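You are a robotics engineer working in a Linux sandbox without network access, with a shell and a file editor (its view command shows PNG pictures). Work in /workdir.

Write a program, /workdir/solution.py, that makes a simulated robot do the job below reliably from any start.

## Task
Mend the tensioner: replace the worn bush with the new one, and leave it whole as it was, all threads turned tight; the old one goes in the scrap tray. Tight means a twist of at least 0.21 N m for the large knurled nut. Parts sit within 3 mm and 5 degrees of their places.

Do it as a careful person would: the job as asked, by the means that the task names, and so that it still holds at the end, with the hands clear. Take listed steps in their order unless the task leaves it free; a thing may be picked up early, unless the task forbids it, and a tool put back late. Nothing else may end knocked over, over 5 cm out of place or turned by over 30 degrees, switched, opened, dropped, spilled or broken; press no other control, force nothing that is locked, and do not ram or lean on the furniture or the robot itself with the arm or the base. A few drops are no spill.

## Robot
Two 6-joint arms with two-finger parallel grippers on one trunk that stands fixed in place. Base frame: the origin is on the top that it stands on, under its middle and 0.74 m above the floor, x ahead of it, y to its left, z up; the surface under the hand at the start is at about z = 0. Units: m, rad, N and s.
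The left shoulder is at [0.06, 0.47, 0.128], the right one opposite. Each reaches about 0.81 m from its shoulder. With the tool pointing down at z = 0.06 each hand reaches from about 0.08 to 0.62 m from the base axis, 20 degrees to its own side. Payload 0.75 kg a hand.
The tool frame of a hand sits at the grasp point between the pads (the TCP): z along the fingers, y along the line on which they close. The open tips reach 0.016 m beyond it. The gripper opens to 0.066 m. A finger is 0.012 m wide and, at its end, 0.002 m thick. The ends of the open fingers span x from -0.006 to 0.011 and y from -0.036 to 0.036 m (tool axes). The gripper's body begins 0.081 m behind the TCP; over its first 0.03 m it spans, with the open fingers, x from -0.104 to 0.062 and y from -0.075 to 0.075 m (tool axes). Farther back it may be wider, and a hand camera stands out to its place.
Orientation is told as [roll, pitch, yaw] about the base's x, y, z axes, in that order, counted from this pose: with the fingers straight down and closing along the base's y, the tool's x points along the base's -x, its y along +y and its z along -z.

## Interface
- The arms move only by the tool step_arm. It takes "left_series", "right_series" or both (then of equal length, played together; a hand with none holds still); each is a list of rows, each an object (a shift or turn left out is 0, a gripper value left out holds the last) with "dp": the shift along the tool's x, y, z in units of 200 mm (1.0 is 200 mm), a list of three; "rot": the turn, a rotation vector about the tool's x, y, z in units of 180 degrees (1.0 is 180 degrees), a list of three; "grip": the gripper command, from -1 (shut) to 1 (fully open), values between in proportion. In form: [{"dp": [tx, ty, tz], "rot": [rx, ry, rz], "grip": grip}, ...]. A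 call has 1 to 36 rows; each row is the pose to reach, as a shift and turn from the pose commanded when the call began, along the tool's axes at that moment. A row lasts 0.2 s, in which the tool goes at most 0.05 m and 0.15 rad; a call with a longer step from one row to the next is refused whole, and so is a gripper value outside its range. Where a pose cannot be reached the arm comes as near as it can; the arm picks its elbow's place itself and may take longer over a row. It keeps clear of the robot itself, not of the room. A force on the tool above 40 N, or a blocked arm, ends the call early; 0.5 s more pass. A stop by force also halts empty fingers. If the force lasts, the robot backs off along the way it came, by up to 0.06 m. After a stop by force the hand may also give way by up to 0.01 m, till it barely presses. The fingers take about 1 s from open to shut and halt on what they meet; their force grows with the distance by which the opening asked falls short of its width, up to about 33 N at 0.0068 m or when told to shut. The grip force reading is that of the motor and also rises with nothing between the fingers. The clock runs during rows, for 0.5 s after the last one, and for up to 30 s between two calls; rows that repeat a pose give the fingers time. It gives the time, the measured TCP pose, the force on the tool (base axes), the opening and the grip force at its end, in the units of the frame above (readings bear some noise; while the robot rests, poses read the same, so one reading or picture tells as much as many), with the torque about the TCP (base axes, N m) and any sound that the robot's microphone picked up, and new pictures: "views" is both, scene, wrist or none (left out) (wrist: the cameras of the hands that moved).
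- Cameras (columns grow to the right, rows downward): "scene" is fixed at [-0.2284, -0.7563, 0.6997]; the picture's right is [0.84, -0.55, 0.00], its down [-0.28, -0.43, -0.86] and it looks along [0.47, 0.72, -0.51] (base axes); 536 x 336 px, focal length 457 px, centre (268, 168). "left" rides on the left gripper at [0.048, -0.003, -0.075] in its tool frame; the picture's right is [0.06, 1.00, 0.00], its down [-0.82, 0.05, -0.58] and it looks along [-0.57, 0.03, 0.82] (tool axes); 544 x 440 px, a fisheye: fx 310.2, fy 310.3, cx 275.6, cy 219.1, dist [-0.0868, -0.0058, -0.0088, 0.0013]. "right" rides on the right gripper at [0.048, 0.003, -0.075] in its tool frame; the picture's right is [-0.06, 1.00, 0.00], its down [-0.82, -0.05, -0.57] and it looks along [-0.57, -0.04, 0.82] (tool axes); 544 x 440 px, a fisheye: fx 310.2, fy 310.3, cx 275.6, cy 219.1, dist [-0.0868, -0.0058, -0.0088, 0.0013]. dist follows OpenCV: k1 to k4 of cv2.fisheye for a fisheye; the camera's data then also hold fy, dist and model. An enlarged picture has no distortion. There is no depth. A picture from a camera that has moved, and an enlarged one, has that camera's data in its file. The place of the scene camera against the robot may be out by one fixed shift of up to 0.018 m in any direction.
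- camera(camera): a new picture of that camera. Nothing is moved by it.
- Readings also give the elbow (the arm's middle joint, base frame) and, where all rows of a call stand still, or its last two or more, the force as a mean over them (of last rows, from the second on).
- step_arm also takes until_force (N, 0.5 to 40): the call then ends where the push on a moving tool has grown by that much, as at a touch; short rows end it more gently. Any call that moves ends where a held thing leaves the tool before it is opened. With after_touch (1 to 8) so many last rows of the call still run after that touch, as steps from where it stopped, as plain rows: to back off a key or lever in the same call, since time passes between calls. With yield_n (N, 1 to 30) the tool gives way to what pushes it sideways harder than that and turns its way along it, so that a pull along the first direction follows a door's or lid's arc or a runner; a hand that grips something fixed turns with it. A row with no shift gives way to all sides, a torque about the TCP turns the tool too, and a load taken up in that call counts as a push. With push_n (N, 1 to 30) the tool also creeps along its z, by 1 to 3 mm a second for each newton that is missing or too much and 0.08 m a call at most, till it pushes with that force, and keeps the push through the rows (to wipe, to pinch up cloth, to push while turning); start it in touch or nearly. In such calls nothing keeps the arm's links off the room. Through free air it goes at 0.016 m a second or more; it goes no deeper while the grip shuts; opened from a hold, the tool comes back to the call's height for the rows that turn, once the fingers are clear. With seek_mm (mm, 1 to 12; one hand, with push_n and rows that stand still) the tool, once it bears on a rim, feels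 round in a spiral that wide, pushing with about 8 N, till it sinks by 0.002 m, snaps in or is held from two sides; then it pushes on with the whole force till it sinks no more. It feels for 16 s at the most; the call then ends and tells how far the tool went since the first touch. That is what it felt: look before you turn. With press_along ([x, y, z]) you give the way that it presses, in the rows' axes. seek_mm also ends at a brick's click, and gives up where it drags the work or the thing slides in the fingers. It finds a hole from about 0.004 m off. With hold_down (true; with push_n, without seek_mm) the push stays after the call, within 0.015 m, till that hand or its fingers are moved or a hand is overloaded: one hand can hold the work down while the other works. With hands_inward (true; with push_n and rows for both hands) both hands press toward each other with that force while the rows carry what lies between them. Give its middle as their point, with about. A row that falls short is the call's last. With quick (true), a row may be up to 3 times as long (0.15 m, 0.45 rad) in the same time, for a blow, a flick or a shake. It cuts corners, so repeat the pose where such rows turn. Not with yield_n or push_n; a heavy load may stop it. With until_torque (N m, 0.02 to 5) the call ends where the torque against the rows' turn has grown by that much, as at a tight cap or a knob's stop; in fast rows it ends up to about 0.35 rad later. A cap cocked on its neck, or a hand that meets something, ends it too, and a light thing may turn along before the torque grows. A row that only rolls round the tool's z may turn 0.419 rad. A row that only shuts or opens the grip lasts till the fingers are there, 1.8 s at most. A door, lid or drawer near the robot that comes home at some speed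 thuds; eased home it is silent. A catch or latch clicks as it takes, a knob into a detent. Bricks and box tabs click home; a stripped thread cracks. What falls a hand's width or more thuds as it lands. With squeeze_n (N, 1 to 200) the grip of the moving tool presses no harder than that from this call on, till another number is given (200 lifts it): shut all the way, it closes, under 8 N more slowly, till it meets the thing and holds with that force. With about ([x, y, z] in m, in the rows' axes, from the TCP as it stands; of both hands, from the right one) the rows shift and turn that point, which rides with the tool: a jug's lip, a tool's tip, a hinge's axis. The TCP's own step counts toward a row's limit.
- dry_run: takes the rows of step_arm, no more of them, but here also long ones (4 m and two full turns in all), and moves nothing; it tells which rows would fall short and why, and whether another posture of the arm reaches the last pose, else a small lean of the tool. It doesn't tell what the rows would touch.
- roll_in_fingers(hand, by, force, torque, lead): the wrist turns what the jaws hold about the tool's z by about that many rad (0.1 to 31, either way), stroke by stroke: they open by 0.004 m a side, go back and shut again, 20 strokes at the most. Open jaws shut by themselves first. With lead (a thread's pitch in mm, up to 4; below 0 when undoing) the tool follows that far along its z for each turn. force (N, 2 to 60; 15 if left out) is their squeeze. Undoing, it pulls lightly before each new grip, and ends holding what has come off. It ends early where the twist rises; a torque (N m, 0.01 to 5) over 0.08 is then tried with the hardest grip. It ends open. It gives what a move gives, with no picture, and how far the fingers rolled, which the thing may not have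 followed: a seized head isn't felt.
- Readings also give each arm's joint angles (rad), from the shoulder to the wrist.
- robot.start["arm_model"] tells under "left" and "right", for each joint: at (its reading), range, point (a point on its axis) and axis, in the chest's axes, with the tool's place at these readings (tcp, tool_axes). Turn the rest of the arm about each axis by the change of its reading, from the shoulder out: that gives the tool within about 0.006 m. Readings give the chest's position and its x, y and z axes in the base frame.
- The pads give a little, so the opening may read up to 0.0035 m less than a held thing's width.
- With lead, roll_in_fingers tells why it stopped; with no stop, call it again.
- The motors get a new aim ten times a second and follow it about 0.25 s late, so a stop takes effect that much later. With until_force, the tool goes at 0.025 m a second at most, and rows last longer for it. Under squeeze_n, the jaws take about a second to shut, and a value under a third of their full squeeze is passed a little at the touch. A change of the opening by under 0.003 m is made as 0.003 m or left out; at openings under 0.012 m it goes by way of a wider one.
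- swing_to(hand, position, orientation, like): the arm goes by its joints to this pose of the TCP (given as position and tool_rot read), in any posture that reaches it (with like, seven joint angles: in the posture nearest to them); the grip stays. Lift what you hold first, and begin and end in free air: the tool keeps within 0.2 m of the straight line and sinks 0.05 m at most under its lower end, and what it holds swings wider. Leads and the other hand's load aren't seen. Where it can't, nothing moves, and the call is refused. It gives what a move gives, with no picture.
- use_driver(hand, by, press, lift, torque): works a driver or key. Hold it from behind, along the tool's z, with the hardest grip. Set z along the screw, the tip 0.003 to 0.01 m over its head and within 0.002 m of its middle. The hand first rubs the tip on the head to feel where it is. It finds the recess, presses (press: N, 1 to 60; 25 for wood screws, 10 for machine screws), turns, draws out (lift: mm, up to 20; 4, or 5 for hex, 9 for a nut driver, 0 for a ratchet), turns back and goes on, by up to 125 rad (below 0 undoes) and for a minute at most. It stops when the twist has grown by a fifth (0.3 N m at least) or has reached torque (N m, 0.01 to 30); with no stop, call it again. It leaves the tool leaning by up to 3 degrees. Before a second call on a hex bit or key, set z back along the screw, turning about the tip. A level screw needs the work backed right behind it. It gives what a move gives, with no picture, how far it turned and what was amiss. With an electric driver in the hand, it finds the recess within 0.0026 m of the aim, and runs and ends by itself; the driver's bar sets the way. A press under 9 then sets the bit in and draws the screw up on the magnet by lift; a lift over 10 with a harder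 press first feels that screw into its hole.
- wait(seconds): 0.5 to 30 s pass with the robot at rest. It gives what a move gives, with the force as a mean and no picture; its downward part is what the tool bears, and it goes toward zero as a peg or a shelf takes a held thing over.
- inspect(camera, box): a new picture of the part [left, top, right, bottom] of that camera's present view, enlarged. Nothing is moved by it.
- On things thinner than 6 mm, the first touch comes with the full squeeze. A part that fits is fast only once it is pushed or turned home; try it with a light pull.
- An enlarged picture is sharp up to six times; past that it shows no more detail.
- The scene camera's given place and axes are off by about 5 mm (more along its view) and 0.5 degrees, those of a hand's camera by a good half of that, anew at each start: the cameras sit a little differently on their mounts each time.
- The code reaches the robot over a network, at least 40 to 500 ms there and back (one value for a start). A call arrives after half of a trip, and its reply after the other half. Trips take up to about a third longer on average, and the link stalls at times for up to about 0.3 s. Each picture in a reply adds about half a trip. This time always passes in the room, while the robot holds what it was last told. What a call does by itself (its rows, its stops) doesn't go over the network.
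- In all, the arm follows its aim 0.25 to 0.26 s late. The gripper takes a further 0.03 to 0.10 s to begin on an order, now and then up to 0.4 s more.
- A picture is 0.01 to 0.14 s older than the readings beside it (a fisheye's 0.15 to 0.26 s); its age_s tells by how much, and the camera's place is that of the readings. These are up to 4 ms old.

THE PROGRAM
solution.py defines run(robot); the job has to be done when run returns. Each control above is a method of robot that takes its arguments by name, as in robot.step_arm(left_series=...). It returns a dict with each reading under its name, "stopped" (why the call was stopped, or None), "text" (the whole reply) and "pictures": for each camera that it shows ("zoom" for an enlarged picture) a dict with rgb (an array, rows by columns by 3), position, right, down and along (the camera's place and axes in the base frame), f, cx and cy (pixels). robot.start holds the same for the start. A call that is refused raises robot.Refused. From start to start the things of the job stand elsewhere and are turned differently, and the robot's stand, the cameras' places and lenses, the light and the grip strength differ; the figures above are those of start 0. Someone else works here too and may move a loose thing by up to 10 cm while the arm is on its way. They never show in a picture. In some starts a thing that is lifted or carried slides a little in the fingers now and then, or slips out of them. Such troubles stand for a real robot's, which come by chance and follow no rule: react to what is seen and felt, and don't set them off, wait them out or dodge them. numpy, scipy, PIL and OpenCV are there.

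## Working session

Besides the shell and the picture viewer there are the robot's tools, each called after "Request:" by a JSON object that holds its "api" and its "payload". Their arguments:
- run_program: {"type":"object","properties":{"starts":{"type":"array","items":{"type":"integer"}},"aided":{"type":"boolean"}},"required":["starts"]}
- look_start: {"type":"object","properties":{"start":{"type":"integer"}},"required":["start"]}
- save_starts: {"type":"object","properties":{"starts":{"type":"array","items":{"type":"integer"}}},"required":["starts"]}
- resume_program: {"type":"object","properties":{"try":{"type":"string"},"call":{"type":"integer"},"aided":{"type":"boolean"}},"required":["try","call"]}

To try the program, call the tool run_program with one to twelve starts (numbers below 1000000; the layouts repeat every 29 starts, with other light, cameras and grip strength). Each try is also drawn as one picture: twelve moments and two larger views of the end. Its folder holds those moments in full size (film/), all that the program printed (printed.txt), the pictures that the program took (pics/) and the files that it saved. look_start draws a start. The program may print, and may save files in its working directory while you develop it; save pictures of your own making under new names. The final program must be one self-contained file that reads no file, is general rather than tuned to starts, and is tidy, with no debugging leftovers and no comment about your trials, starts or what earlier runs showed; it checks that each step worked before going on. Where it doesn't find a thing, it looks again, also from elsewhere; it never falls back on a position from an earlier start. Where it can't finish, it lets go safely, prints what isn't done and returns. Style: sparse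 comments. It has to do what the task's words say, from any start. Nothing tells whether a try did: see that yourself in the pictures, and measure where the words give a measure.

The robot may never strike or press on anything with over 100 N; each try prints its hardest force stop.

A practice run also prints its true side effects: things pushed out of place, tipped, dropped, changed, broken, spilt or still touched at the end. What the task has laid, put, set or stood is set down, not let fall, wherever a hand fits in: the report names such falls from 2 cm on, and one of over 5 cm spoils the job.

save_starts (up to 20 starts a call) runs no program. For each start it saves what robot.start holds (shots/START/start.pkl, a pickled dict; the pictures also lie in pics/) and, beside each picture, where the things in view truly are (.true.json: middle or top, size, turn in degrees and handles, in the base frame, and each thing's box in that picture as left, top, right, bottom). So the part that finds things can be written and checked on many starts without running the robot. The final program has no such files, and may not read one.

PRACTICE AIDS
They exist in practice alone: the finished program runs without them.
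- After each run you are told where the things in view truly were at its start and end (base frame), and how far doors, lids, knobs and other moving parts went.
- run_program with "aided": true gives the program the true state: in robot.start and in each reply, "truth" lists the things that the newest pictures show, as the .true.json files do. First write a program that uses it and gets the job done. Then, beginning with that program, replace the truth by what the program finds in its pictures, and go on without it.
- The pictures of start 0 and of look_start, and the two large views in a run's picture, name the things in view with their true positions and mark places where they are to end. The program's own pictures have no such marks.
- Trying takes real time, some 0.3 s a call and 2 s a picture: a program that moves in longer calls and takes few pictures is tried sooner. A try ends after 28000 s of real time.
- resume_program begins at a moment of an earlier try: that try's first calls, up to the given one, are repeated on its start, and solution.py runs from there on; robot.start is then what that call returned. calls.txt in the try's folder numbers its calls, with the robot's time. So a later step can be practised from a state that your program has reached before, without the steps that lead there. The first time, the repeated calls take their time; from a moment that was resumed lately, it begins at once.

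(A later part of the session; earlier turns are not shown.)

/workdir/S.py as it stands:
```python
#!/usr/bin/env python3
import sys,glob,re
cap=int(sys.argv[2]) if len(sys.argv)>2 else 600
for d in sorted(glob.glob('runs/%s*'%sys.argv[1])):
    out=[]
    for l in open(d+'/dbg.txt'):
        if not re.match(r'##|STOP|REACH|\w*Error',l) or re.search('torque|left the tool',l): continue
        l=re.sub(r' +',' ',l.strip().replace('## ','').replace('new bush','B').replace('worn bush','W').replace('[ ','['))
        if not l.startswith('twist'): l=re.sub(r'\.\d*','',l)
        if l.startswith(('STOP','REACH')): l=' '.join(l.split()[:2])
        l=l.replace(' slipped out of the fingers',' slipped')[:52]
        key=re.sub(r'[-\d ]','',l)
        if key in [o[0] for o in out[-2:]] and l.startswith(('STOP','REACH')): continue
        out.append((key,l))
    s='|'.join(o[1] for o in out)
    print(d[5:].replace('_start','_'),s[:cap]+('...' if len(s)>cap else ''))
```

Request:
{"api": "run_program", "payload": {"starts": [3055,3056,3057,3058,3059,3060,3061,3062,3063,3064]}}

```text
start 3055: the program ran to its end; ended at 1341 s after 807 calls; force stops 0; side effects: none; picture: runs/064_start3055/film.png
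truly, at the start (base frame, m): jockey pulley middle [0.26, 0.04, 0.037], turned -90.0 degrees; new bush middle [0.375, 0.028, 0.017], turned 125.0 degrees; steel end collar middle [0.26, 0.04, 0.065], turned -90.0 degrees; large knurled nut middle [0.26, 0.04, 0.077], turned -90.0 degrees; worn bush middle [0.26, 0.04, 0.043], turned -90.0 degrees; scrap tray top [0.246, -0.242, 0.004], turned -97.0 degrees; leaflet middle [0.52, 0.094, 0.133], turned -91.0 degrees; scrap tray middle [0.246, -0.242, 0.015], turned -97.0 degrees
truly, at the end (base frame, m): jockey pulley middle [0.26, 0.04, 0.037], turned -92.0 degrees; new bush middle [0.26, 0.04, 0.043], turned -149.0 degrees; steel end collar middle [0.26, 0.04, 0.065], turned -159.0 degrees; large knurled nut middle [0.26, 0.04, 0.077], turned -39.0 degrees; worn bush middle [0.241, -0.24, 0.021], turned -91.0 degrees; scrap tray top [0.246, -0.242, 0.004], turned -97.0 degrees; scrap tray middle [0.246, -0.242, 0.015], turned -97.0 degrees; leaflet middle [0.52, 0.094, 0.133], turned -91.0 degrees
The bush is replaced and the nut is tight.

start 3056: the program ran to its end; ended at 1024 s after 736 calls; force stops 0; side effects: none; picture: runs/064_start3056/film.png
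truly, at the start (base frame, m): jockey pulley middle [0.11, -0.01, 0.037], turned -90.0 degrees; new bush middle [0.059, -0.097, 0.017], turned 48.0 degrees; steel end collar middle [0.11, -0.01, 0.065], turned -90.0 degrees; large knurled nut middle [0.11, -0.01, 0.077], turned -90.0 degrees; worn bush middle [0.11, -0.01, 0.043], turned -90.0 degrees; scrap tray top [0.01, -0.254, 0.004], turned -75.0 degrees; axle grease tin middle [0.5, 0.46, 0.035], turned -5.0 degrees; bronze billet middle [0.51, -0.51, 0.031], turned -90.0 degrees; scrap tray middle [0.01, -0.254, 0.015], turned -75.0 degrees
truly, at the end (base frame, m): jockey pulley middle [0.11, -0.01, 0.037], turned -92.0 degrees; new bush middle [0.11, -0.01, 0.043], turned 106.0 degrees; steel end collar middle [0.11, -0.009, 0.065], turned -106.0 degrees; large knurled nut middle [0.11, -0.01, 0.077], turned 42.0 degrees; worn bush middle [0.005, -0.248, 0.018], turned 7.0 degrees; scrap tray top [0.01, -0.254, 0.004], turned -75.0 degrees; leaflet middle [0.378, 0.047, 0.133], turned -98.0 degrees; axle grease tin middle [0.5, 0.46, 0.035], turned -5.0 degrees; bronze billet middle [0.51, -0.51, 0.031], turned -90.0 degrees; scrap tray middle [0.01, -0.254, 0.015], turned -75.0 degrees
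The bush is replaced and the nut is tight.

start 3057: the program ran to its end; ended at 830 s after 532 calls; force stops 0; side effects: none; picture: runs/064_start3057/film.png
truly, at the start (base frame, m): jockey pulley middle [0.26, -0.01, 0.037], turned -90.0 degrees; new bush middle [0.343, 0.025, 0.017], turned -92.0 degrees; steel end collar middle [0.26, -0.01, 0.065], turned -90.0 degrees; large knurled nut middle [0.26, -0.01, 0.077], turned -90.0 degrees; worn bush middle [0.26, -0.01, 0.043], turned -90.0 degrees; scrap tray top [0.353, -0.314, 0.004], turned -106.0 degrees; scrap tray middle [0.353, -0.314, 0.015], turned -106.0 degrees; leaflet middle [0.592, -0.022, 0.133], turned -100.0 degrees
truly, at the end (base frame, m): jockey pulley middle [0.26, -0.01, 0.037], turned -88.0 degrees; new bush middle [0.26, -0.01, 0.043], turned -135.0 degrees; steel end collar middle [0.26, -0.009, 0.065], turned -90.0 degrees; large knurled nut middle [0.26, -0.01, 0.077], turned -89.0 degrees; worn bush middle [0.351, -0.32, 0.021], turned -172.0 degrees; scrap tray top [0.353, -0.314, 0.004], turned -106.0 degrees; scrap tray middle [0.353, -0.314, 0.015], turned -106.0 degrees
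The bush is replaced and the nut is tight.

start 3058: the program ran to its end; ended at 995 s after 755 calls; force stops 0; side effects: none; picture: runs/064_start3058/film.png
truly, at the start (base frame, m): jockey pulley middle [0.11, 0.09, 0.037], turned -90.0 degrees; new bush middle [0.19, 0.052, 0.017], turned 89.0 degrees; steel end collar middle [0.11, 0.09, 0.065], turned -90.0 degrees; large knurled nut middle [0.11, 0.09, 0.077], turned -90.0 degrees; worn bush middle [0.11, 0.09, 0.043], turned -90.0 degrees; scrap tray top [0.021, -0.157, 0.004], turned -87.0 degrees; bronze billet middle [0.51, -0.41, 0.031], turned -90.0 degrees; leaflet middle [0.337, 0.061, 0.133], turned -89.0 degrees
truly, at the end (base frame, m): jockey pulley middle [0.11, 0.09, 0.037], turned -101.0 degrees; new bush middle [0.11, 0.09, 0.043], turned -22.0 degrees; steel end collar middle [0.11, 0.09, 0.065], turned -91.0 degrees; large knurled nut middle [0.11, 0.09, 0.077], turned -104.0 degrees; worn bush middle [0.021, -0.153, 0.021], turned 73.0 degrees; scrap tray top [0.021, -0.157, 0.004], turned -87.0 degrees; leaflet middle [0.338, 0.061, 0.133], turned -89.0 degrees; bronze billet middle [0.51, -0.41, 0.031], turned -90.0 degrees; axle grease tin middle [0.5, 0.56, 0.035], turned -5.0 degrees; scrap tray middle [0.021, -0.157, 0.015], turned -87.0 degrees
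The bush is replaced and the nut is tight.

start 3059: the program ran to its end; ended at 826 s after 612 calls; force stops 0; side effects: none; picture: runs/064_start3059/film.png
truly, at the start (base frame, m): jockey pulley middle [0.26, 0.09, 0.037], turned -90.0 degrees; new bush middle [0.161, 0.098, 0.017], turned 56.0 degrees; steel end collar middle [0.26, 0.09, 0.065], turned -90.0 degrees; large knurled nut middle [0.26, 0.09, 0.077], turned -90.0 degrees; worn bush middle [0.26, 0.09, 0.043], turned -90.0 degrees; scrap tray top [0.233, -0.18, 0.004], turned -55.0 degrees; leaflet middle [0.518, 0.124, 0.133], turned -78.0 degrees; scrap tray middle [0.233, -0.18, 0.015], turned -55.0 degrees
truly, at the end (base frame, m): jockey pulley middle [0.26, 0.09, 0.037], turned -76.0 degrees; new bush middle [0.26, 0.09, 0.043], turned 117.0 degrees; steel end collar middle [0.26, 0.09, 0.065], turned -78.0 degrees; large knurled nut middle [0.26, 0.09, 0.077], turned -103.0 degrees; worn bush middle [0.231, -0.182, 0.021], turned 120.0 degrees; scrap tray top [0.233, -0.179, 0.004], turned -55.0 degrees; scrap tray middle [0.233, -0.179, 0.015], turned -55.0 degrees; leaflet middle [0.518, 0.124, 0.133], turned -78.0 degrees
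The bush is replaced and the nut is tight.

start 3060: the program ran to its end; ended at 1017 s after 791 calls; force stops 0; side effects: none; picture: runs/064_start3060/film.png
truly, at the start (base frame, m): jockey pulley middle [0.21, 0.09, 0.037], turned -90.0 degrees; new bush middle [0.294, 0.091, 0.017], turned -85.0 degrees; steel end collar middle [0.21, 0.09, 0.065], turned -90.0 degrees; large knurled nut middle [0.21, 0.09, 0.077], turned -90.0 degrees; worn bush middle [0.21, 0.09, 0.043], turned -90.0 degrees; scrap tray top [0.299, -0.107, 0.004], turned -75.0 degrees; leaflet middle [0.459, 0.218, 0.133], turned -99.0 degrees; scrap tray middle [0.299, -0.107, 0.015], turned -75.0 degrees
truly, at the end (base frame, m): jockey pulley middle [0.21, 0.09, 0.037], turned -106.0 degrees; new bush middle [0.21, 0.09, 0.043], turned 55.0 degrees; steel end collar middle [0.21, 0.09, 0.065], turned -151.0 degrees; large knurled nut middle [0.21, 0.09, 0.077], turned -107.0 degrees; worn bush middle [0.297, -0.109, 0.021], turned -109.0 degrees; scrap tray top [0.299, -0.107, 0.004], turned -75.0 degrees; leaflet middle [0.459, 0.218, 0.133], turned -99.0 degrees; scrap tray middle [0.299, -0.107, 0.015], turned -75.0 degrees; bronze billet middle [0.61, -0.41, 0.031], turned -90.0 degrees
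The bush is replaced and the nut is tight.

start 3061: the program ran to its end; ended at 777 s after 556 calls; force stops 0; side effects: none; picture: runs/064_start3061/film.png
truly, at the start (base frame, m): jockey pulley middle [0.21, 0.04, 0.037], turned -90.0 degrees; new bush middle [0.129, -0.014, 0.017], turned -30.0 degrees; steel end collar middle [0.21, 0.04, 0.065], turned -90.0 degrees; large knurled nut middle [0.21, 0.04, 0.077], turned -90.0 degrees; worn bush middle [0.21, 0.04, 0.043], turned -90.0 degrees; scrap tray top [0.337, -0.186, 0.004], turned -86.0 degrees; scrap tray middle [0.337, -0.186, 0.015], turned -86.0 degrees; leaflet middle [0.542, -0.063, 0.133], turned -97.0 degrees
truly, at the end (base frame, m): jockey pulley middle [0.21, 0.04, 0.037], turned -78.0 degrees; new bush middle [0.21, 0.04, 0.043], turned -31.0 degrees; steel end collar middle [0.21, 0.04, 0.065], turned -92.0 degrees; large knurled nut middle [0.21, 0.04, 0.077], turned -103.0 degrees; worn bush middle [0.345, -0.178, 0.018], turned 107.0 degrees; scrap tray top [0.337, -0.186, 0.004], turned -86.0 degrees; scrap tray middle [0.337, -0.186, 0.015], turned -86.0 degrees; leaflet middle [0.542, -0.063, 0.133], turned -97.0 degrees
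The bush is replaced and the nut is tight.

start 3062: the program ran to its end; ended at 930 s after 732 calls; force stops 0; side effects: none; picture: runs/064_start3062/film.png
truly, at the start (base frame, m): jockey pulley middle [0.21, 0.04, 0.037], turned -90.0 degrees; new bush middle [0.193, -0.093, 0.017], turned 25.0 degrees; steel end collar middle [0.21, 0.04, 0.065], turned -90.0 degrees; large knurled nut middle [0.21, 0.04, 0.077], turned -90.0 degrees; worn bush middle [0.21, 0.04, 0.043], turned -90.0 degrees; scrap tray top [0.328, -0.223, 0.004], turned -102.0 degrees; scrap tray middle [0.328, -0.223, 0.015], turned -102.0 degrees; leaflet middle [0.56, 0.002, 0.133], turned -93.0 degrees
truly, at the end (base frame, m): jockey pulley middle [0.21, 0.04, 0.037], turned -89.0 degrees; new bush middle [0.21, 0.04, 0.043], turned 22.0 degrees; steel end collar middle [0.21, 0.04, 0.065], turned -114.0 degrees; large knurled nut middle [0.21, 0.04, 0.077], turned -78.0 degrees; worn bush middle [0.325, -0.221, 0.021], turned -91.0 degrees; scrap tray top [0.328, -0.223, 0.004], turned -102.0 degrees; scrap tray middle [0.328, -0.223, 0.015], turned -102.0 degrees
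The bush is replaced and the nut is tight.

start 3063: the program ran to its end; ended at 1210 s after 846 calls; force stops 0; side effects: none; picture: runs/064_start3063/film.png
truly, at the start (base frame, m): jockey pulley middle [0.26, 0.09, 0.037], turned -90.0 degrees; new bush middle [0.171, 0.081, 0.017], turned 155.0 degrees; steel end collar middle [0.26, 0.09, 0.065], turned -90.0 degrees; large knurled nut middle [0.26, 0.09, 0.077], turned -90.0 degrees; worn bush middle [0.26, 0.09, 0.043], turned -90.0 degrees; scrap tray top [0.325, -0.154, 0.004], turned -92.0 degrees; scrap tray middle [0.325, -0.154, 0.015], turned -92.0 degrees; leaflet middle [0.571, 0.076, 0.133], turned -79.0 degrees; axle grease tin middle [0.65, 0.56, 0.035], turned -5.0 degrees
truly, at the end (base frame, m): jockey pulley middle [0.26, 0.09, 0.037], turned -82.0 degrees; new bush middle [0.26, 0.09, 0.043], turned 54.0 degrees; steel end collar middle [0.26, 0.09, 0.065], turned -41.0 degrees; large knurled nut middle [0.26, 0.09, 0.077], turned -104.0 degrees; worn bush middle [0.326, -0.157, 0.021], turned -160.0 degrees; scrap tray top [0.325, -0.154, 0.004], turned -92.0 degrees; scrap tray middle [0.325, -0.154, 0.015], turned -92.0 degrees; leaflet middle [0.571, 0.076, 0.133], turned -79.0 degrees
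The bush is replaced and the nut is tight.

start 3064: the program ran to its end; ended at 1099 s after 792 calls; force stops 0; side effects: none; picture: runs/064_start3064/film.png
truly, at the start (base frame, m): jockey pulley middle [0.26, 0.09, 0.037], turned -90.0 degrees; new bush middle [0.341, 0.122, 0.017], turned -171.0 degrees; steel end collar middle [0.26, 0.09, 0.065], turned -90.0 degrees; large knurled nut middle [0.26, 0.09, 0.077], turned -90.0 degrees; worn bush middle [0.26, 0.09, 0.043], turned -90.0 degrees; scrap tray top [0.34, -0.149, 0.004], turned -121.0 degrees; scrap tray middle [0.34, -0.149, 0.015], turned -121.0 degrees; leaflet middle [0.584, 0.048, 0.133], turned -88.0 degrees
truly, at the end (base frame, m): jockey pulley middle [0.26, 0.09, 0.037], turned -95.0 degrees; new bush middle [0.26, 0.09, 0.043], turned -47.0 degrees; steel end collar middle [0.26, 0.089, 0.065], turned -75.0 degrees; large knurled nut middle [0.26, 0.09, 0.077], turned 16.0 degrees; worn bush middle [0.343, -0.153, 0.021], turned 117.0 degrees; scrap tray top [0.34, -0.149, 0.004], turned -121.0 degrees; scrap tray middle [0.34, -0.149, 0.015], turned -121.0 degrees
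The bush is replaced and the nut is tight.
```

```bash
cd /workdir && cp -r src src_ctx11 && ./S.py 064 | head -60; wc -l src/*.py
```

```text
064_3055 DROP collar at [-82 118]|FAILED 109 the collar slipped|found collar [134 153 2] 0|DROP W at [-52 106 ]|FAILED 174 the W slipped|found W [115 192 3] 78|stand_up W [81 204 1] 0 27|DROP nut at [-25 59]|FAILED 459 the nut slipped|found nut [212 274 4] 0|FAILED 566 the nut misses the thread|stand_up nut [213 154 -0] 90 26|found nut [107 172 4 ] 90|no pick nut|stand_up nut [107 172 4 ] 90 -171|stand_up nut [121 179 14] 0 -169|twist 0.37
064_3056 DROP nut at [-5 52]|FAILED 85 the nut slipped|found nut [37 108 2] 0|DROP collar at [12 135]|FAILED 146 the collar slipped|found collar [121 97 1] 0|DROP W at [83 -7]|FAILED 220 the W slipped|found W [165 12 0] 78|found W [191 18 3 ] 78|dislodged W [191 18 3 ] 78|no pick W|FAILED 311 the W slipped|found W [187 21 3] 78|found nut [118 93 6] 0|no pick nut|twist 0.41
064_3057 DROP W at [-44 111]|FAILED 186 the W slipped|found W [249 43 15] 0|twist 0.37
064_3058 DROP B at [-18 30]|FAILED 152 the B slipped|found B [217 180 -2] 180|REACH 230|dislodged B [34 262 -1] 180|no pick B|stand_up B [34 262 -1] 180 -98|stand_up B [35 265 -3] 78 -30|stand_up B [282 412 3] 0 51|twist 0.36|twist 0.38
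064_3059 DROP nut at [-57 115]|FAILED 79 the nut slipped|found nut [207 194 -0] 0|FAILED 97 the collar slipped|DROP collar at [-84 103]|FAILED 172 the collar slipped|found collar [155 135 -0] 0|no pick W|DROP W at [-10 -214 ]|FAILED 283 the W slipped|found W [319 -59 -4] 180|twist 0.37
064_3060 DROP collar at [-116 76]|FAILED 108 the collar slipped|found collar [150 128 1] 0|DROP W at [-44 112]|FAILED 174 the W slipped|found W [222 228 -0] 180|stand_up W [78 210 -0] 78 29|stand_up W [71 224 2] 0 28|DROP B at [42 -3 ]|FAILED 356 the B slipped|found B [167 170 -0] 78|found B [105 250 -0] 78|dislodged B [105 250 -0] 78|no pick B|stand_up B [105 250 -0] 78 -165|stand_up B [45 229 2] 0 19|twist 0.39
064_3061 DROP collar at [31 91]|FAILED 113 the collar slipped|found collar [248 146 2] 0|found W [129 -58 0] 0|no pick W|DROP W at [-11 -119]|FAILED 234 the W slipped|found W [136 -68 0] 78|twist 0.37
064_3062 DROP nut at [-44 114]|FAILED 77 the nut slipped|found nut [170 141 3] 0|DROP collar at [-41 158]|FAILED 103 the collar slipped|found collar [218 146 2 ] 0|DROP W at [-43 39]|FAILED 177 the W slipped|found W [82 126 2] 78|stand_up W [74 188 1] 0 -175|DROP B at [-9 -73 ]|FAILED 368 the B slipped|found B [197 -80 0] 0|twist 0.38
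064_3063 DROP collar at [13 151]|FAILED 111 the collar slipped|found collar [295 182 -0] 0|DROP W at [-57 105]|FAILED 180 the W slipped|found W [226 221 -1] 78|found W [158 273 -1] 78|dislodged W [158 273 -1] 78|no pick W|stand_up W [158 273 -1] 78 -152|stand_up W [158 269 1] 0 -152|DROP B at [-43 -7]|FAILED 353 the B slipped|found B [185 116 1] 180|stand_up B [112 181 -6] 78 33|stand_up B [99 207 1] 0 32|found B [99 203 1] 0|no pick B|twist 0.37
064_3064 DROP nut at [-21 40]|FAILED 80 the nut slipped|found nut [203 211 4] 0|DROP B at [-1 -0]|FAILED 289 the B slipped|found B [341 140 3] 180|stand_up B [72 190 -6] 78 27|FAILED 445 the B slipped|found B [86 219 2] 78|stand_up B [86 217 3] 0 23|FAILED 575 the collar slipped|found collar [152 151 2] 0|FAILED 654 the nut slipped|found nut [213 212 4] 0|twist 0.37
   77 src/a_base.py
   84 src/b_shapes.py
  259 src/c_view.py
   57 src/d_hand.py
  212 src/e_arm.py
  473 src/f_bench.py
  446 src/g_job.py
 1608 total
```

```bash
cd /workdir && cat src/a_base.py src/b_shapes.py src/c_view.py
```

```text
"""Replace the tensioner's worn bush with the new one and put the worn one in the scrap tray."""
from contextlib import suppress
from functools import partial

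import cv2
import numpy as np
from scipy.spatial import KDTree
from scipy.spatial.transform import Rotation

MM = 1e-3
UP = np.array([0.0, 0.0, 1.0])
EYE = np.eye(3)


class Failed(Exception):
    pass


def expect(fine, complaint):
    if not fine:
        raise Failed(complaint)


def turn(w):
    return Rotation.from_rotvec(w).as_matrix()


def turn_of(R):
    return Rotation.from_matrix(R).as_rotvec()


def ortho(M):
    u, _, v = np.linalg.svd(M)
    return u @ v


def norm(v):
    return np.linalg.norm(v, axis=-1)


def unit(v):
    return v / (norm(v)[..., None] + 1e-12)


def flat(angle):
    return np.array([np.cos(angle), np.sin(angle), 0.0])


def bearing(v):
    return np.arctan2(v[1], v[0])


def wrap(angle):
    return (angle + np.pi) % (2 * np.pi) - np.pi


def grid(span, step, heights=(0,)):
    g = np.arange(-span, span + step / 2, step)
    return np.stack(np.meshgrid(g, g, heights), -1).reshape(-1, 3)


def spacing(points, others, most):
    """The level distance from each point to the nearest of the others, counted up to most."""
    return np.minimum(KDTree(others[:, :2]).query(points[:, :2], distance_upper_bound=most)[0], most)


def upright(axis):
    """The least turn that stands this axis up."""
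    w = np.cross(axis, UP)
    return turn(unit(w) * np.arctan2(norm(w), axis[2]))


def tool(heading, tilt=0.0):
    """Tool axes with the fingers down, raised by tilt toward heading, and closing level across it."""
    return turn(UP * heading) @ turn([0, -tilt, 0]) @ np.diag([-1.0, 1.0, -1.0])


# ---------------------------------------------------------------- shapes

class Shape:
    """Round pieces (radius, foot, top, chamfer, bore radius, y) in mm along z, on a plate if given.

    With slant the whole is tipped toward x and rests on z = 0, its first piece's middle over the origin.
    """

    def __init__(self, *pieces, plate=None, slant=0.0):
        self.pieces = np.array([p + (0,) * (6 - len(p)) for p in pieces], float) * MM
        self.plate, self.R = plate, turn([0, slant, 0])
        r, foot, top = self.pieces[:, :3].T
        middles, half = np.outer((foot + top) / 2, self.R[:, 2]), (top - foot) / 2
        sunk = half * abs(np.cos(slant)) + r * np.sin(slant) - middles[:, 2]
        self.shift = np.array([-middles[0, 0], 0, sunk.max() if slant else 0])
        self.middles, self.sizes = middles + self.shift, np.hypot(r, half)
        self.middle = self.middles.mean(0)

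    def edges(self, eye):
        """Points and tangents of the edges seen from eye, with the number of their piece (plate: -1)."""
        eye, out = self.R.T @ (eye - self.shift), []

        def add(P, T, k):
            out.append((P, np.broadcast_to(T, P.shape), np.full(len(P), k)))

        for k, (r, foot, top, ch, bore, y) in enumerate(self.pieces):
            mid = np.array([0, y, 0])
            to = eye - mid
            a = bearing(to) + np.linspace(0, 2 * np.pi, int(18 + r / MM * 1.6), endpoint=False)
            outward, along = np.c_[np.cos(a), np.sin(a), 0 * a], np.c_[-np.sin(a), np.cos(a), 0 * a]
            toward = outward @ to
            for end, way in ((top, 1), (foot, -1)):
                shown = np.full(len(a), (eye[2] - end) * way > 0)
                rings = [(r, end - way * ch, shown | (toward > r)), (r - ch, end, shown | (toward > r) & (way > 0))]
                if bore:
                    rings += [(bore + ch, end, shown), (bore, end - way * ch, shown & (toward < bore))]
                for radius, z, seen in rings:
                    add(mid + outward[seen] * radius + UP * z, along[seen], k)
            if norm(to[:2]) > 1.3 * r:
                for side in (-1, 1):
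                    z = np.arange(foot + 2 * MM, top - 1.9 * MM, 2.5 * MM)
                    add(mid + r * flat(bearing(to) + side * np.arccos(r / norm(to[:2]))) + np.outer(z, UP), UP, k)
        if self.plate:
            half = np.array(self.plate) * MM
            for axis, side in ((0, -1), (0, 1), (1, -1), (1, 1)):
                s = np.arange(-half[1 - axis] + 4 * MM, half[1 - axis] - 3 * MM, 2.5 * MM)
                z = 0 if eye[axis] * side > half[axis] else half[2]
                add(np.outer(s, EYE[1 - axis]) + EYE[axis] * side * half[axis] + UP * z, EYE[1 - axis], -1)
        P, T, K = (np.concatenate(x) for x in zip(*out))
        seen = ~self.hides(P, eye, K)
        return P[seen] @ self.R.T + self.shift, T[seen] @ self.R.T, K[seen]

    def hides(self, P, eye, K=-1):
        hidden, D = np.zeros(len(P), bool), eye - P
        dz = np.where(abs(D[:, 2]) < 1e-6, 1e-6, D[:, 2])
        for k, (r, foot, top, ch, bore, y) in enumerate(self.pieces):
            Q = P[:, :2] - [0, y]
            t0, t1 = np.sort([(foot + ch / 2 - P[:, 2]) / dz, (top - ch / 2 - P[:, 2]) / dz], axis=0)
            t0, t1 = np.maximum(t0, 0), np.minimum(t1, 1)
            t = np.clip(-(Q * D[:, :2]).sum(1) / (D[:, :2] ** 2 + 1e-12).sum(1), t0, t1)
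            in_bore = (K == k) & (norm(Q) < bore + ch / 2)
            hidden |= (t1 > t0) & (norm(Q + t[:, None] * D[:, :2]) < r - ch / 2) & ~in_bore
        return hidden


PLATE = (35, 60, 11.5)
BOLTS = [(5, 11.5, 17, 0.6, 2.2, y) for y in (-48, 48)]
SPINDLE = [(5, 59, 87, 1), (8, 24, 60, 1)]
PULLEY = [(29, 44, 50, 0.8, 11), (29, 24, 30, 0.8), (20, 30, 44, 0.8)]
BUSH = [(16, 24, 33, 0.8, 8.25), (11, 0, 24.5, 0.8, 8.25)]
COLLAR, NUT = [(15, 0, 10, 0.8, 5.5)], [(16, 0, 14, 1, 5)]
LYING, HEADLONG = np.radians(78), np.pi


def raised(pieces, level):
    return [(r, foot + level / MM, top + level / MM, *rest) for r, foot, top, *rest in pieces]


def tensioner(stack):
    """The tensioner with these parts on its spindle."""
    parts = [piece for part in stack for piece in raised(part.pieces, part.level)]
    return Shape(*SPINDLE, *BOLTS, *PULLEY, *parts, plate=PLATE)


# ---------------------------------------------------------------- pictures

MIDDLE = np.array([0.15, 0, 0])
BENCH = grid(0.25, 0.01) + MIDDLE
CLIPPED = np.log(251)
TINTS = np.array([[1, 0, 1 / 3], [-1, 1, 1 / 3], [0, -1, 1 / 3]], 'f4')


class View:
    """A picture with its camera, whose place and lean may be corrected; covers tells what the hand hides."""

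    def __init__(self, picture, place=None, lean=EYE, covers=None):
        self.rgb = picture['rgb']
        self.p = np.array(picture['position'], float) if place is None else place
        self.R = lean @ ortho(np.column_stack([picture['right'], picture['down'], picture['along']]))
        self.f = np.array([picture['f'], picture.get('fy', picture['f'])])
        self.c = np.array([picture['cx'], picture['cy']]) - 0.5
        self.dist = picture.get('dist')
        self.size = np.array(self.rgb.shape[1::-1])
        self.covers = covers
        self.log = np.log(cv2.GaussianBlur(self.rgb.astype('f4'), (0, 0), 0.9) + 8)
        self.white, self.tint = self.log[..., 2] > CLIPPED - 0.07, None
        self.round_plate = np.zeros(self.white.shape, 'u1')

    def mark_plate(self, site):
        rim = self.project(site + 0.095 * np.array([flat(a) for a in np.arange(0, 6.2, 0.4)]))
        cv2.fillPoly(self.round_plate, [np.clip(rim, -3000, 3000).astype('i4')], 1)

    def balance(self, table):
        """Tell colours against the table's, which is measured here if not given, and return that."""
        soft = cv2.GaussianBlur(self.log, (0, 0), 0.8)
        if table is None:
            some = self.sample(self.project(BENCH[self.shows(BENCH)]), soft)
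            yellow = some[:, 1] - some[:, 2]
            warm = some[(some.max(1) < CLIPPED) & (yellow > np.median(yellow) - 0.06)]
            table = np.median((warm if len(warm) > 30 else some) @ TINTS, 0)
        for k in (1, 0):
            # a clipped channel is filled in as the table would have it
            clipped = (soft[..., k] > CLIPPED) & ~self.white
            soft[..., k] = np.maximum(soft[..., k], (soft[..., k + 1] + table[k]) * clipped)
        tint = soft @ TINTS
        some = tint[::4, ::4].reshape(-1, 3)
        alike = some[(norm(some[:, :2] - table[:2]) < 0.05) & (some[:, 2] > table[2] - 0.9)]
        self.tint = tint - (np.median(alike, 0) if len(alike) > 0.1 * len(some) else table)
        return table

    def colour(self, name):
        """From -1 to 1, how surely each pixel has this colour.

        Ground is the table, the tray or the plate. Empty is the table, also under a deep but soft shadow.
        """
        red, yellow, light = np.moveaxis(self.tint, 2, 0)
        dark = np.maximum(-light, 0)
        shade = np.clip(2.6 * red + 3.6 * yellow, 0, dark + 0.1)
        wood = 0.065 - np.hypot(red - 0.13 * shade, yellow - 0.18 * shade)
        table = np.minimum(wood, (1.05 - dark) / 4)
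        empty = np.where(cv2.morphologyEx(dark, cv2.MORPH_GRADIENT, np.ones((5, 5))) < 0.2, wood, table)
        tray = np.minimum(red - np.maximum(0.2, 0.55 * dark - 0.1), 0.15 - yellow)
        brass = np.minimum(yellow - 0.12 * dark - 0.14, 0.4 - red)
        green = -red - 0.09
        plate = np.minimum(green, yellow - 1.2 * red - 0.07)
        ground = np.max([empty, tray, np.where(self.round_plate, plate, -1)], 0)
        dull = -np.max([table, tray, plate, brass], 0)
        margin = {'table': table, 'empty': empty, 'ground': ground, 'green': green, 'red': tray, 'brass': brass,
                  'brown': np.minimum(dull, red + 0.02), 'grey': np.minimum(dull, 0.05 - red)}[name]
        return np.clip(margin / 0.03, -1, 1).astype('f4') * (~self.white | (name == 'grey'))

    def plan(self, name, G):
        """That colour at the points of a square grid; 0 where they are out of sight."""
        side = int(np.sqrt(len(G)))
        return (self.sample(self.project(G), self.colour(name)) * self.shows(G)).reshape(side, side)

    def search(self, name, half, near, span, cell=2 * MM, where=None, any_shape=False):
        """Three (score, place, yaw) for a level ring or oblong of this colour and half size on open ground."""
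        G, K = grid(span + 1.4 * max(half), cell) + near, grid(round(1.5 * max(half) / cell + 9) * cell, cell)
        inside, side = self.plan(name, G), int(np.sqrt(len(K)))
        around = self.plan('ground' if any_shape or name == 'brown' else 'table', G)

        def mean(image, on, least=0.7):
            kernel = (on / on.sum()).reshape(side, side)
            return (cv2.filter2D(image, -1, kernel) / np.maximum(cv2.filter2D(abs(image), -1, kernel), least)).ravel()
        yaws, scores = np.radians(np.arange(-90, 90, 6) if len(half) == 2 else [0]), []
        for yaw in yaws:
            rim = (abs(K @ turn(UP * yaw))[:, :2] - half).max(1) if len(half) == 2 else norm(K) - half
            if any_shape:
                core = mean(np.maximum(inside, 0), rim < 0, 1)
                scores.append(0.2 * core + 0.8 * np.minimum(3 * core - 0.1, mean(around, abs(rim - 0.014) < 0.005)))
            else:
                core = mean(inside, (rim < -1.5 * MM) & (rim > -0.45 * max(half)))
                scores.append(np.minimum(0.6 * core + 0.4 * mean(around, abs(rim - 0.01) < 0.005), 2 * core))
        score, found = np.where((norm(G - near) < span) & (where(G) if where else True), np.max(scores, 0), -1), []
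        for _ in range(3):
            i = score.argmax()
            found.append((score[i], G[i], yaws[np.argmax([s[i] for s in scores])]))
            score[norm(G - G[i]) < 1.5 * max(half)] = -1
        return found

    def project(self, P):
        C = (P - self.p) @ self.R
        if self.dist is None:
            return C[..., :2] / np.maximum(C[..., 2:], 1e-4) * self.f + self.c
        r = norm(C[..., :2])[..., None] + 1e-12
        t = np.minimum(np.arctan2(r, C[..., 2:]), 1.4)
        return C[..., :2] / r * t * np.polyval([*self.dist[::-1], 1], t * t) * self.f + self.c

    def shows(self, P):
        uv = self.project(P)
        ok = ((uv > 3) & (uv < self.size - 4)).all(-1)
        if self.dist is not None:
            ok &= norm(uv - self.c) < 0.92 * self.f[0]
        return ok & ~self.covers(P - self.p) if self.covers else ok

    def sample(self, uv, image=None):
        image = self.log if image is None else image
        n = uv.size // 2
        rows = np.resize(uv.astype('f4'), (-(-n // 1024), 1024, 2))
        out = cv2.remap(image, rows, None, cv2.INTER_LINEAR, borderMode=cv2.BORDER_REPLICATE)
        return out.reshape((-1,) + image.shape[2:])[:n].reshape(uv.shape[:-1] + image.shape[2:])

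    def scale(self, p):
        return self.f[0] / norm(p - self.p)

    def outline(self, shape, R, p, only=None):
        """The shape's visible edge points at this pose, their pixels and their normals there."""
        P, T, K = shape.edges(R.T @ (self.p - p))
        W = P @ R.T + p
        ok = self.shows(W) & (True if only is None else only(K))
        P, W, T, K = P[ok], W[ok], T[ok], K[ok]
        uv = self.project(W)
        d = unit(self.project(W + T @ R.T * 1e-5) - uv)
        return P, K, uv, np.c_[d[:, 1], -d[:, 0]]

    def bears_out(self, shape, R, p, name):
        """Tells whether the shape at this pose is in plain sight, has this colour and stands out from the ground."""
        P = self.outline(shape, R, p)[0]
        if len(P) < 0.7 * len(shape.edges(R.T @ (self.p - p))[0]):
            return False
        ring = p + R @ shape.middle + np.array([self.R @ flat(a) for a in np.arange(0, 6.2, 0.2)]) * 0.03
        ground = self.sample(self.project(ring), self.colour('ground')) * self.shows(ring)
        body = self.sample(self.project((0.8 * P + 0.2 * shape.middle) @ R.T + p), self.colour(name))
        return body.mean() > -0.2 and ground.mean() > 0.33

    def strength(self, uv, n, gap, image=None):
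        g = norm(self.sample(uv + gap * n, image) - self.sample(uv - gap * n, image))
        return g * g / (g * g + 0.15 ** 2)

    def slide(self, shape, R, p, shifts, step, only=None):
        """For each shift, how well the shape then lies on the picture's edges."""
        P, _, uv, n = self.outline(shape, R, p, only)
        if len(P) < 12:
            return np.zeros(len(shifts))
        every = len(P) // 120 + 1
        W, n = (P @ R.T + p)[::every] + shifts[:, None], n[::every]
        blur = max(0.5, 0.4 * step * self.scale(p))
        image, uv, gap = cv2.GaussianBlur(self.log, (0, 0), blur), self.project(W), 1 + blur
        s = self.strength(uv, n, gap, image) - self.strength(uv, n[:, ::-1] * [1, -1], gap, image)
        return (s * self.shows(W)).mean(1)

    def across(self, p, span, step, depths=(0,)):
        """Shifts of p across the line of sight, at these depths along it."""
        z = unit(p - self.p)
        x = unit(np.cross(self.R[:, 1], z))
        return grid(span, step, depths) @ np.array([x, np.cross(z, x), z])

    def crossings(self, uv, n, reach):
        """Offsets along n and strengths of the four clearest edges near each point."""
        k = np.arange(-np.ceil(reach) - 2, np.ceil(reach) + 2.1)
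        line = uv[:, None] + k[:, None] * n[:, None]
        t = n[:, None, ::-1] * [1.5, -1.5]
        profile = (self.sample(line - t) + self.sample(line) + self.sample(line + t)) / 3
        g = norm(profile[:, 2:] - profile[:, :-2])
        a, b, c = g[:, :-2], g[:, 1:-1], g[:, 2:]
        off = k[2:-2] + 0.5 * (a - c) / np.minimum(a - 2 * b + c, -1e-6)
        peak = np.where((b >= a) & (b > c), b * b / (b * b + 0.1 ** 2), 0)
        best = np.argsort(-peak, 1)[:, :4]
        return np.take_along_axis(off, best, 1), np.take_along_axis(peak, best, 1)

    def fit(self, shape, R, p, reaches, prior, only=None):
        """Pull the shape onto the picture's edges. prior: rotation, place and their six spreads in its axes."""
        R0, p0, spread = prior
        axes = np.kron(np.eye(2), R0)
        stiff = axes @ np.diag(1 / np.square(spread)) @ axes.T
        score = 0.0
        for reach in reaches:
            P, _, uv, n = self.outline(shape, R, p, only)
            if len(P) < 12:
                return R, p, 0.0
            px = MM * self.scale(p)
            off, peak = self.crossings(uv, n, max(3, reach * px))
            Q = P @ R.T
            J = np.column_stack([((self.project(Q + p + 1e-6 * a) - uv) * n).sum(1) * 1e6 for a in EYE])
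            J = np.hstack([J, np.cross(Q, J)])
            x, pull = np.zeros(6), np.r_[p0 - p, turn_of(R0 @ R.T)]
            for sigma in np.maximum(np.geomspace(0.5, 0.2, 6) * reach * px, 0.8):
                e = off - (J @ x)[:, None]
                w = peak * np.exp(-0.5 * (e / sigma) ** 2)
                score = w.max(1).mean()
                w = w / (w.sum(1, keepdims=True) + 0.3) / (0.7 * px) ** 2
                x += np.linalg.solve(J.T @ (J * w.sum(1)[:, None]) + stiff, J.T @ (w * e).sum(1) + stiff @ (pull - x))
            R, p = turn(x[3:]) @ R, p + x[:3]
        return R, p, score


def match_hue(view, hue, inside, outside, shifts):
    """For each shift, how well the points inside have the hue and the points outside do not."""
    score = 0.0
    for P, sign in ((inside, 0.5), (outside, -0.5)):
        W = P + shifts[:, None]
        score = score + sign * (view.sample(view.project(W), hue) * view.shows(W)).sum(1) / max(len(P), 1)
    return score


def fit_tensioner(view, shape, R, p):
    """The tensioner's pose in a hand's picture, from a guess good to some centimetres."""
    green, G = view.colour('green'), grid(0.075, 0.0075, [0.012])
    rim = np.maximum(abs(G[:, 0]) - 0.035, abs(G[:, 1]) - 0.06)
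    R1, p1 = R, p
    for span, step, yaws in ((0.05, 0.005, [0]), (0.008, 0.002, np.radians([-8, -4, 0, 4, 8]))):
        on = (rim < -MM) & ~shape.hides(G, R.T @ (view.p - p1))
        off = ~on & (rim < 0.012) & (abs(rim) > MM)
        D, Rs = grid(span, step) @ R.T, [R @ turn(UP * yaw) for yaw in yaws]
        score = np.array([match_hue(view, green, G[on] @ r.T + p1, G[off] @ r.T + p1, D) for r in Rs])
        i, j = np.unravel_index(score.argmax(), score.shape)
        R1, p1 = Rs[i], p1 + D[j]
    prior = (R, p, [0.03, 0.03, 0.015, 0.06, 0.06, 0.06])
    R2, p2, _ = view.fit(shape, R1, p1, [6, 4, 2], prior, lambda k: k < 0)

    def likely(R, p, span, step, depths, count):
        D = view.across(p + UP * 0.05, span, step, np.linspace(-span, span, depths))
        score = view.slide(shape, R, p, D, step, lambda k: (k >= 0) & (k != 2) & (k != 3))
        for _ in range(count):
            d = D[score.argmax()]
            score[norm(D - d) < 0.012] = -1
            yield R, p + d

    def merit(fit):
        return fit[2] - 20 * norm(fit[1] - p) ** 2
    tries = [t for start in ((R, p), (R1, p1), (R2, p2)) for t in likely(*start, 0.012, 1.5 * MM, 5, 1)]
    lean = turn(np.cross(R2[:, 2], tries[-1][1] - p2) / 0.04)
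    tries += [(R, p), (R2, p2), (lean @ R2, p2 + 0.012 * (R2 - lean @ R2)[:, 2])]
    fits = [view.fit(shape, *t, [4, 2.5, 1.2], prior) for t in tries]
    if max(map(merit, fits)) < 0.52:
        for roll in (0, -0.06, 0.06):
            S = turn(flat(bearing(p - view.p)) * roll) @ R
            tries = likely(S, p + 0.05 * (R - S)[:, 2], 0.036, 3 * MM, 7, 12)
            fits += [view.fit(shape, *t, [4, 2.5, 1.2] if roll else [6, 4, 2.5, 1.2], prior) for t in tries]
    return view.fit(shape, *max(fits, key=merit)[:2], [2, 1, 0.6], prior)


def fit_part(view, shape, R, p, spread):
    """The pose of a loose part, from a guess good to these spreads."""
    prior, tries = (R, p, spread), []
    for depth in np.linspace(-1.5, 1.5, 5) * spread[2]:
        D = view.across(p + R @ shape.middles[0], 7 * MM, MM, [depth])
        start = p + D[np.argmax(view.slide(shape, R, p, D, MM))]
        tries.append(view.fit(shape, R, start, [2, 1.2, 0.7], prior))
    return max(tries, key=lambda f: f[2] - 0.01 * ((f[1] - p) @ R[:, 2] / spread[2]) ** 2)
```

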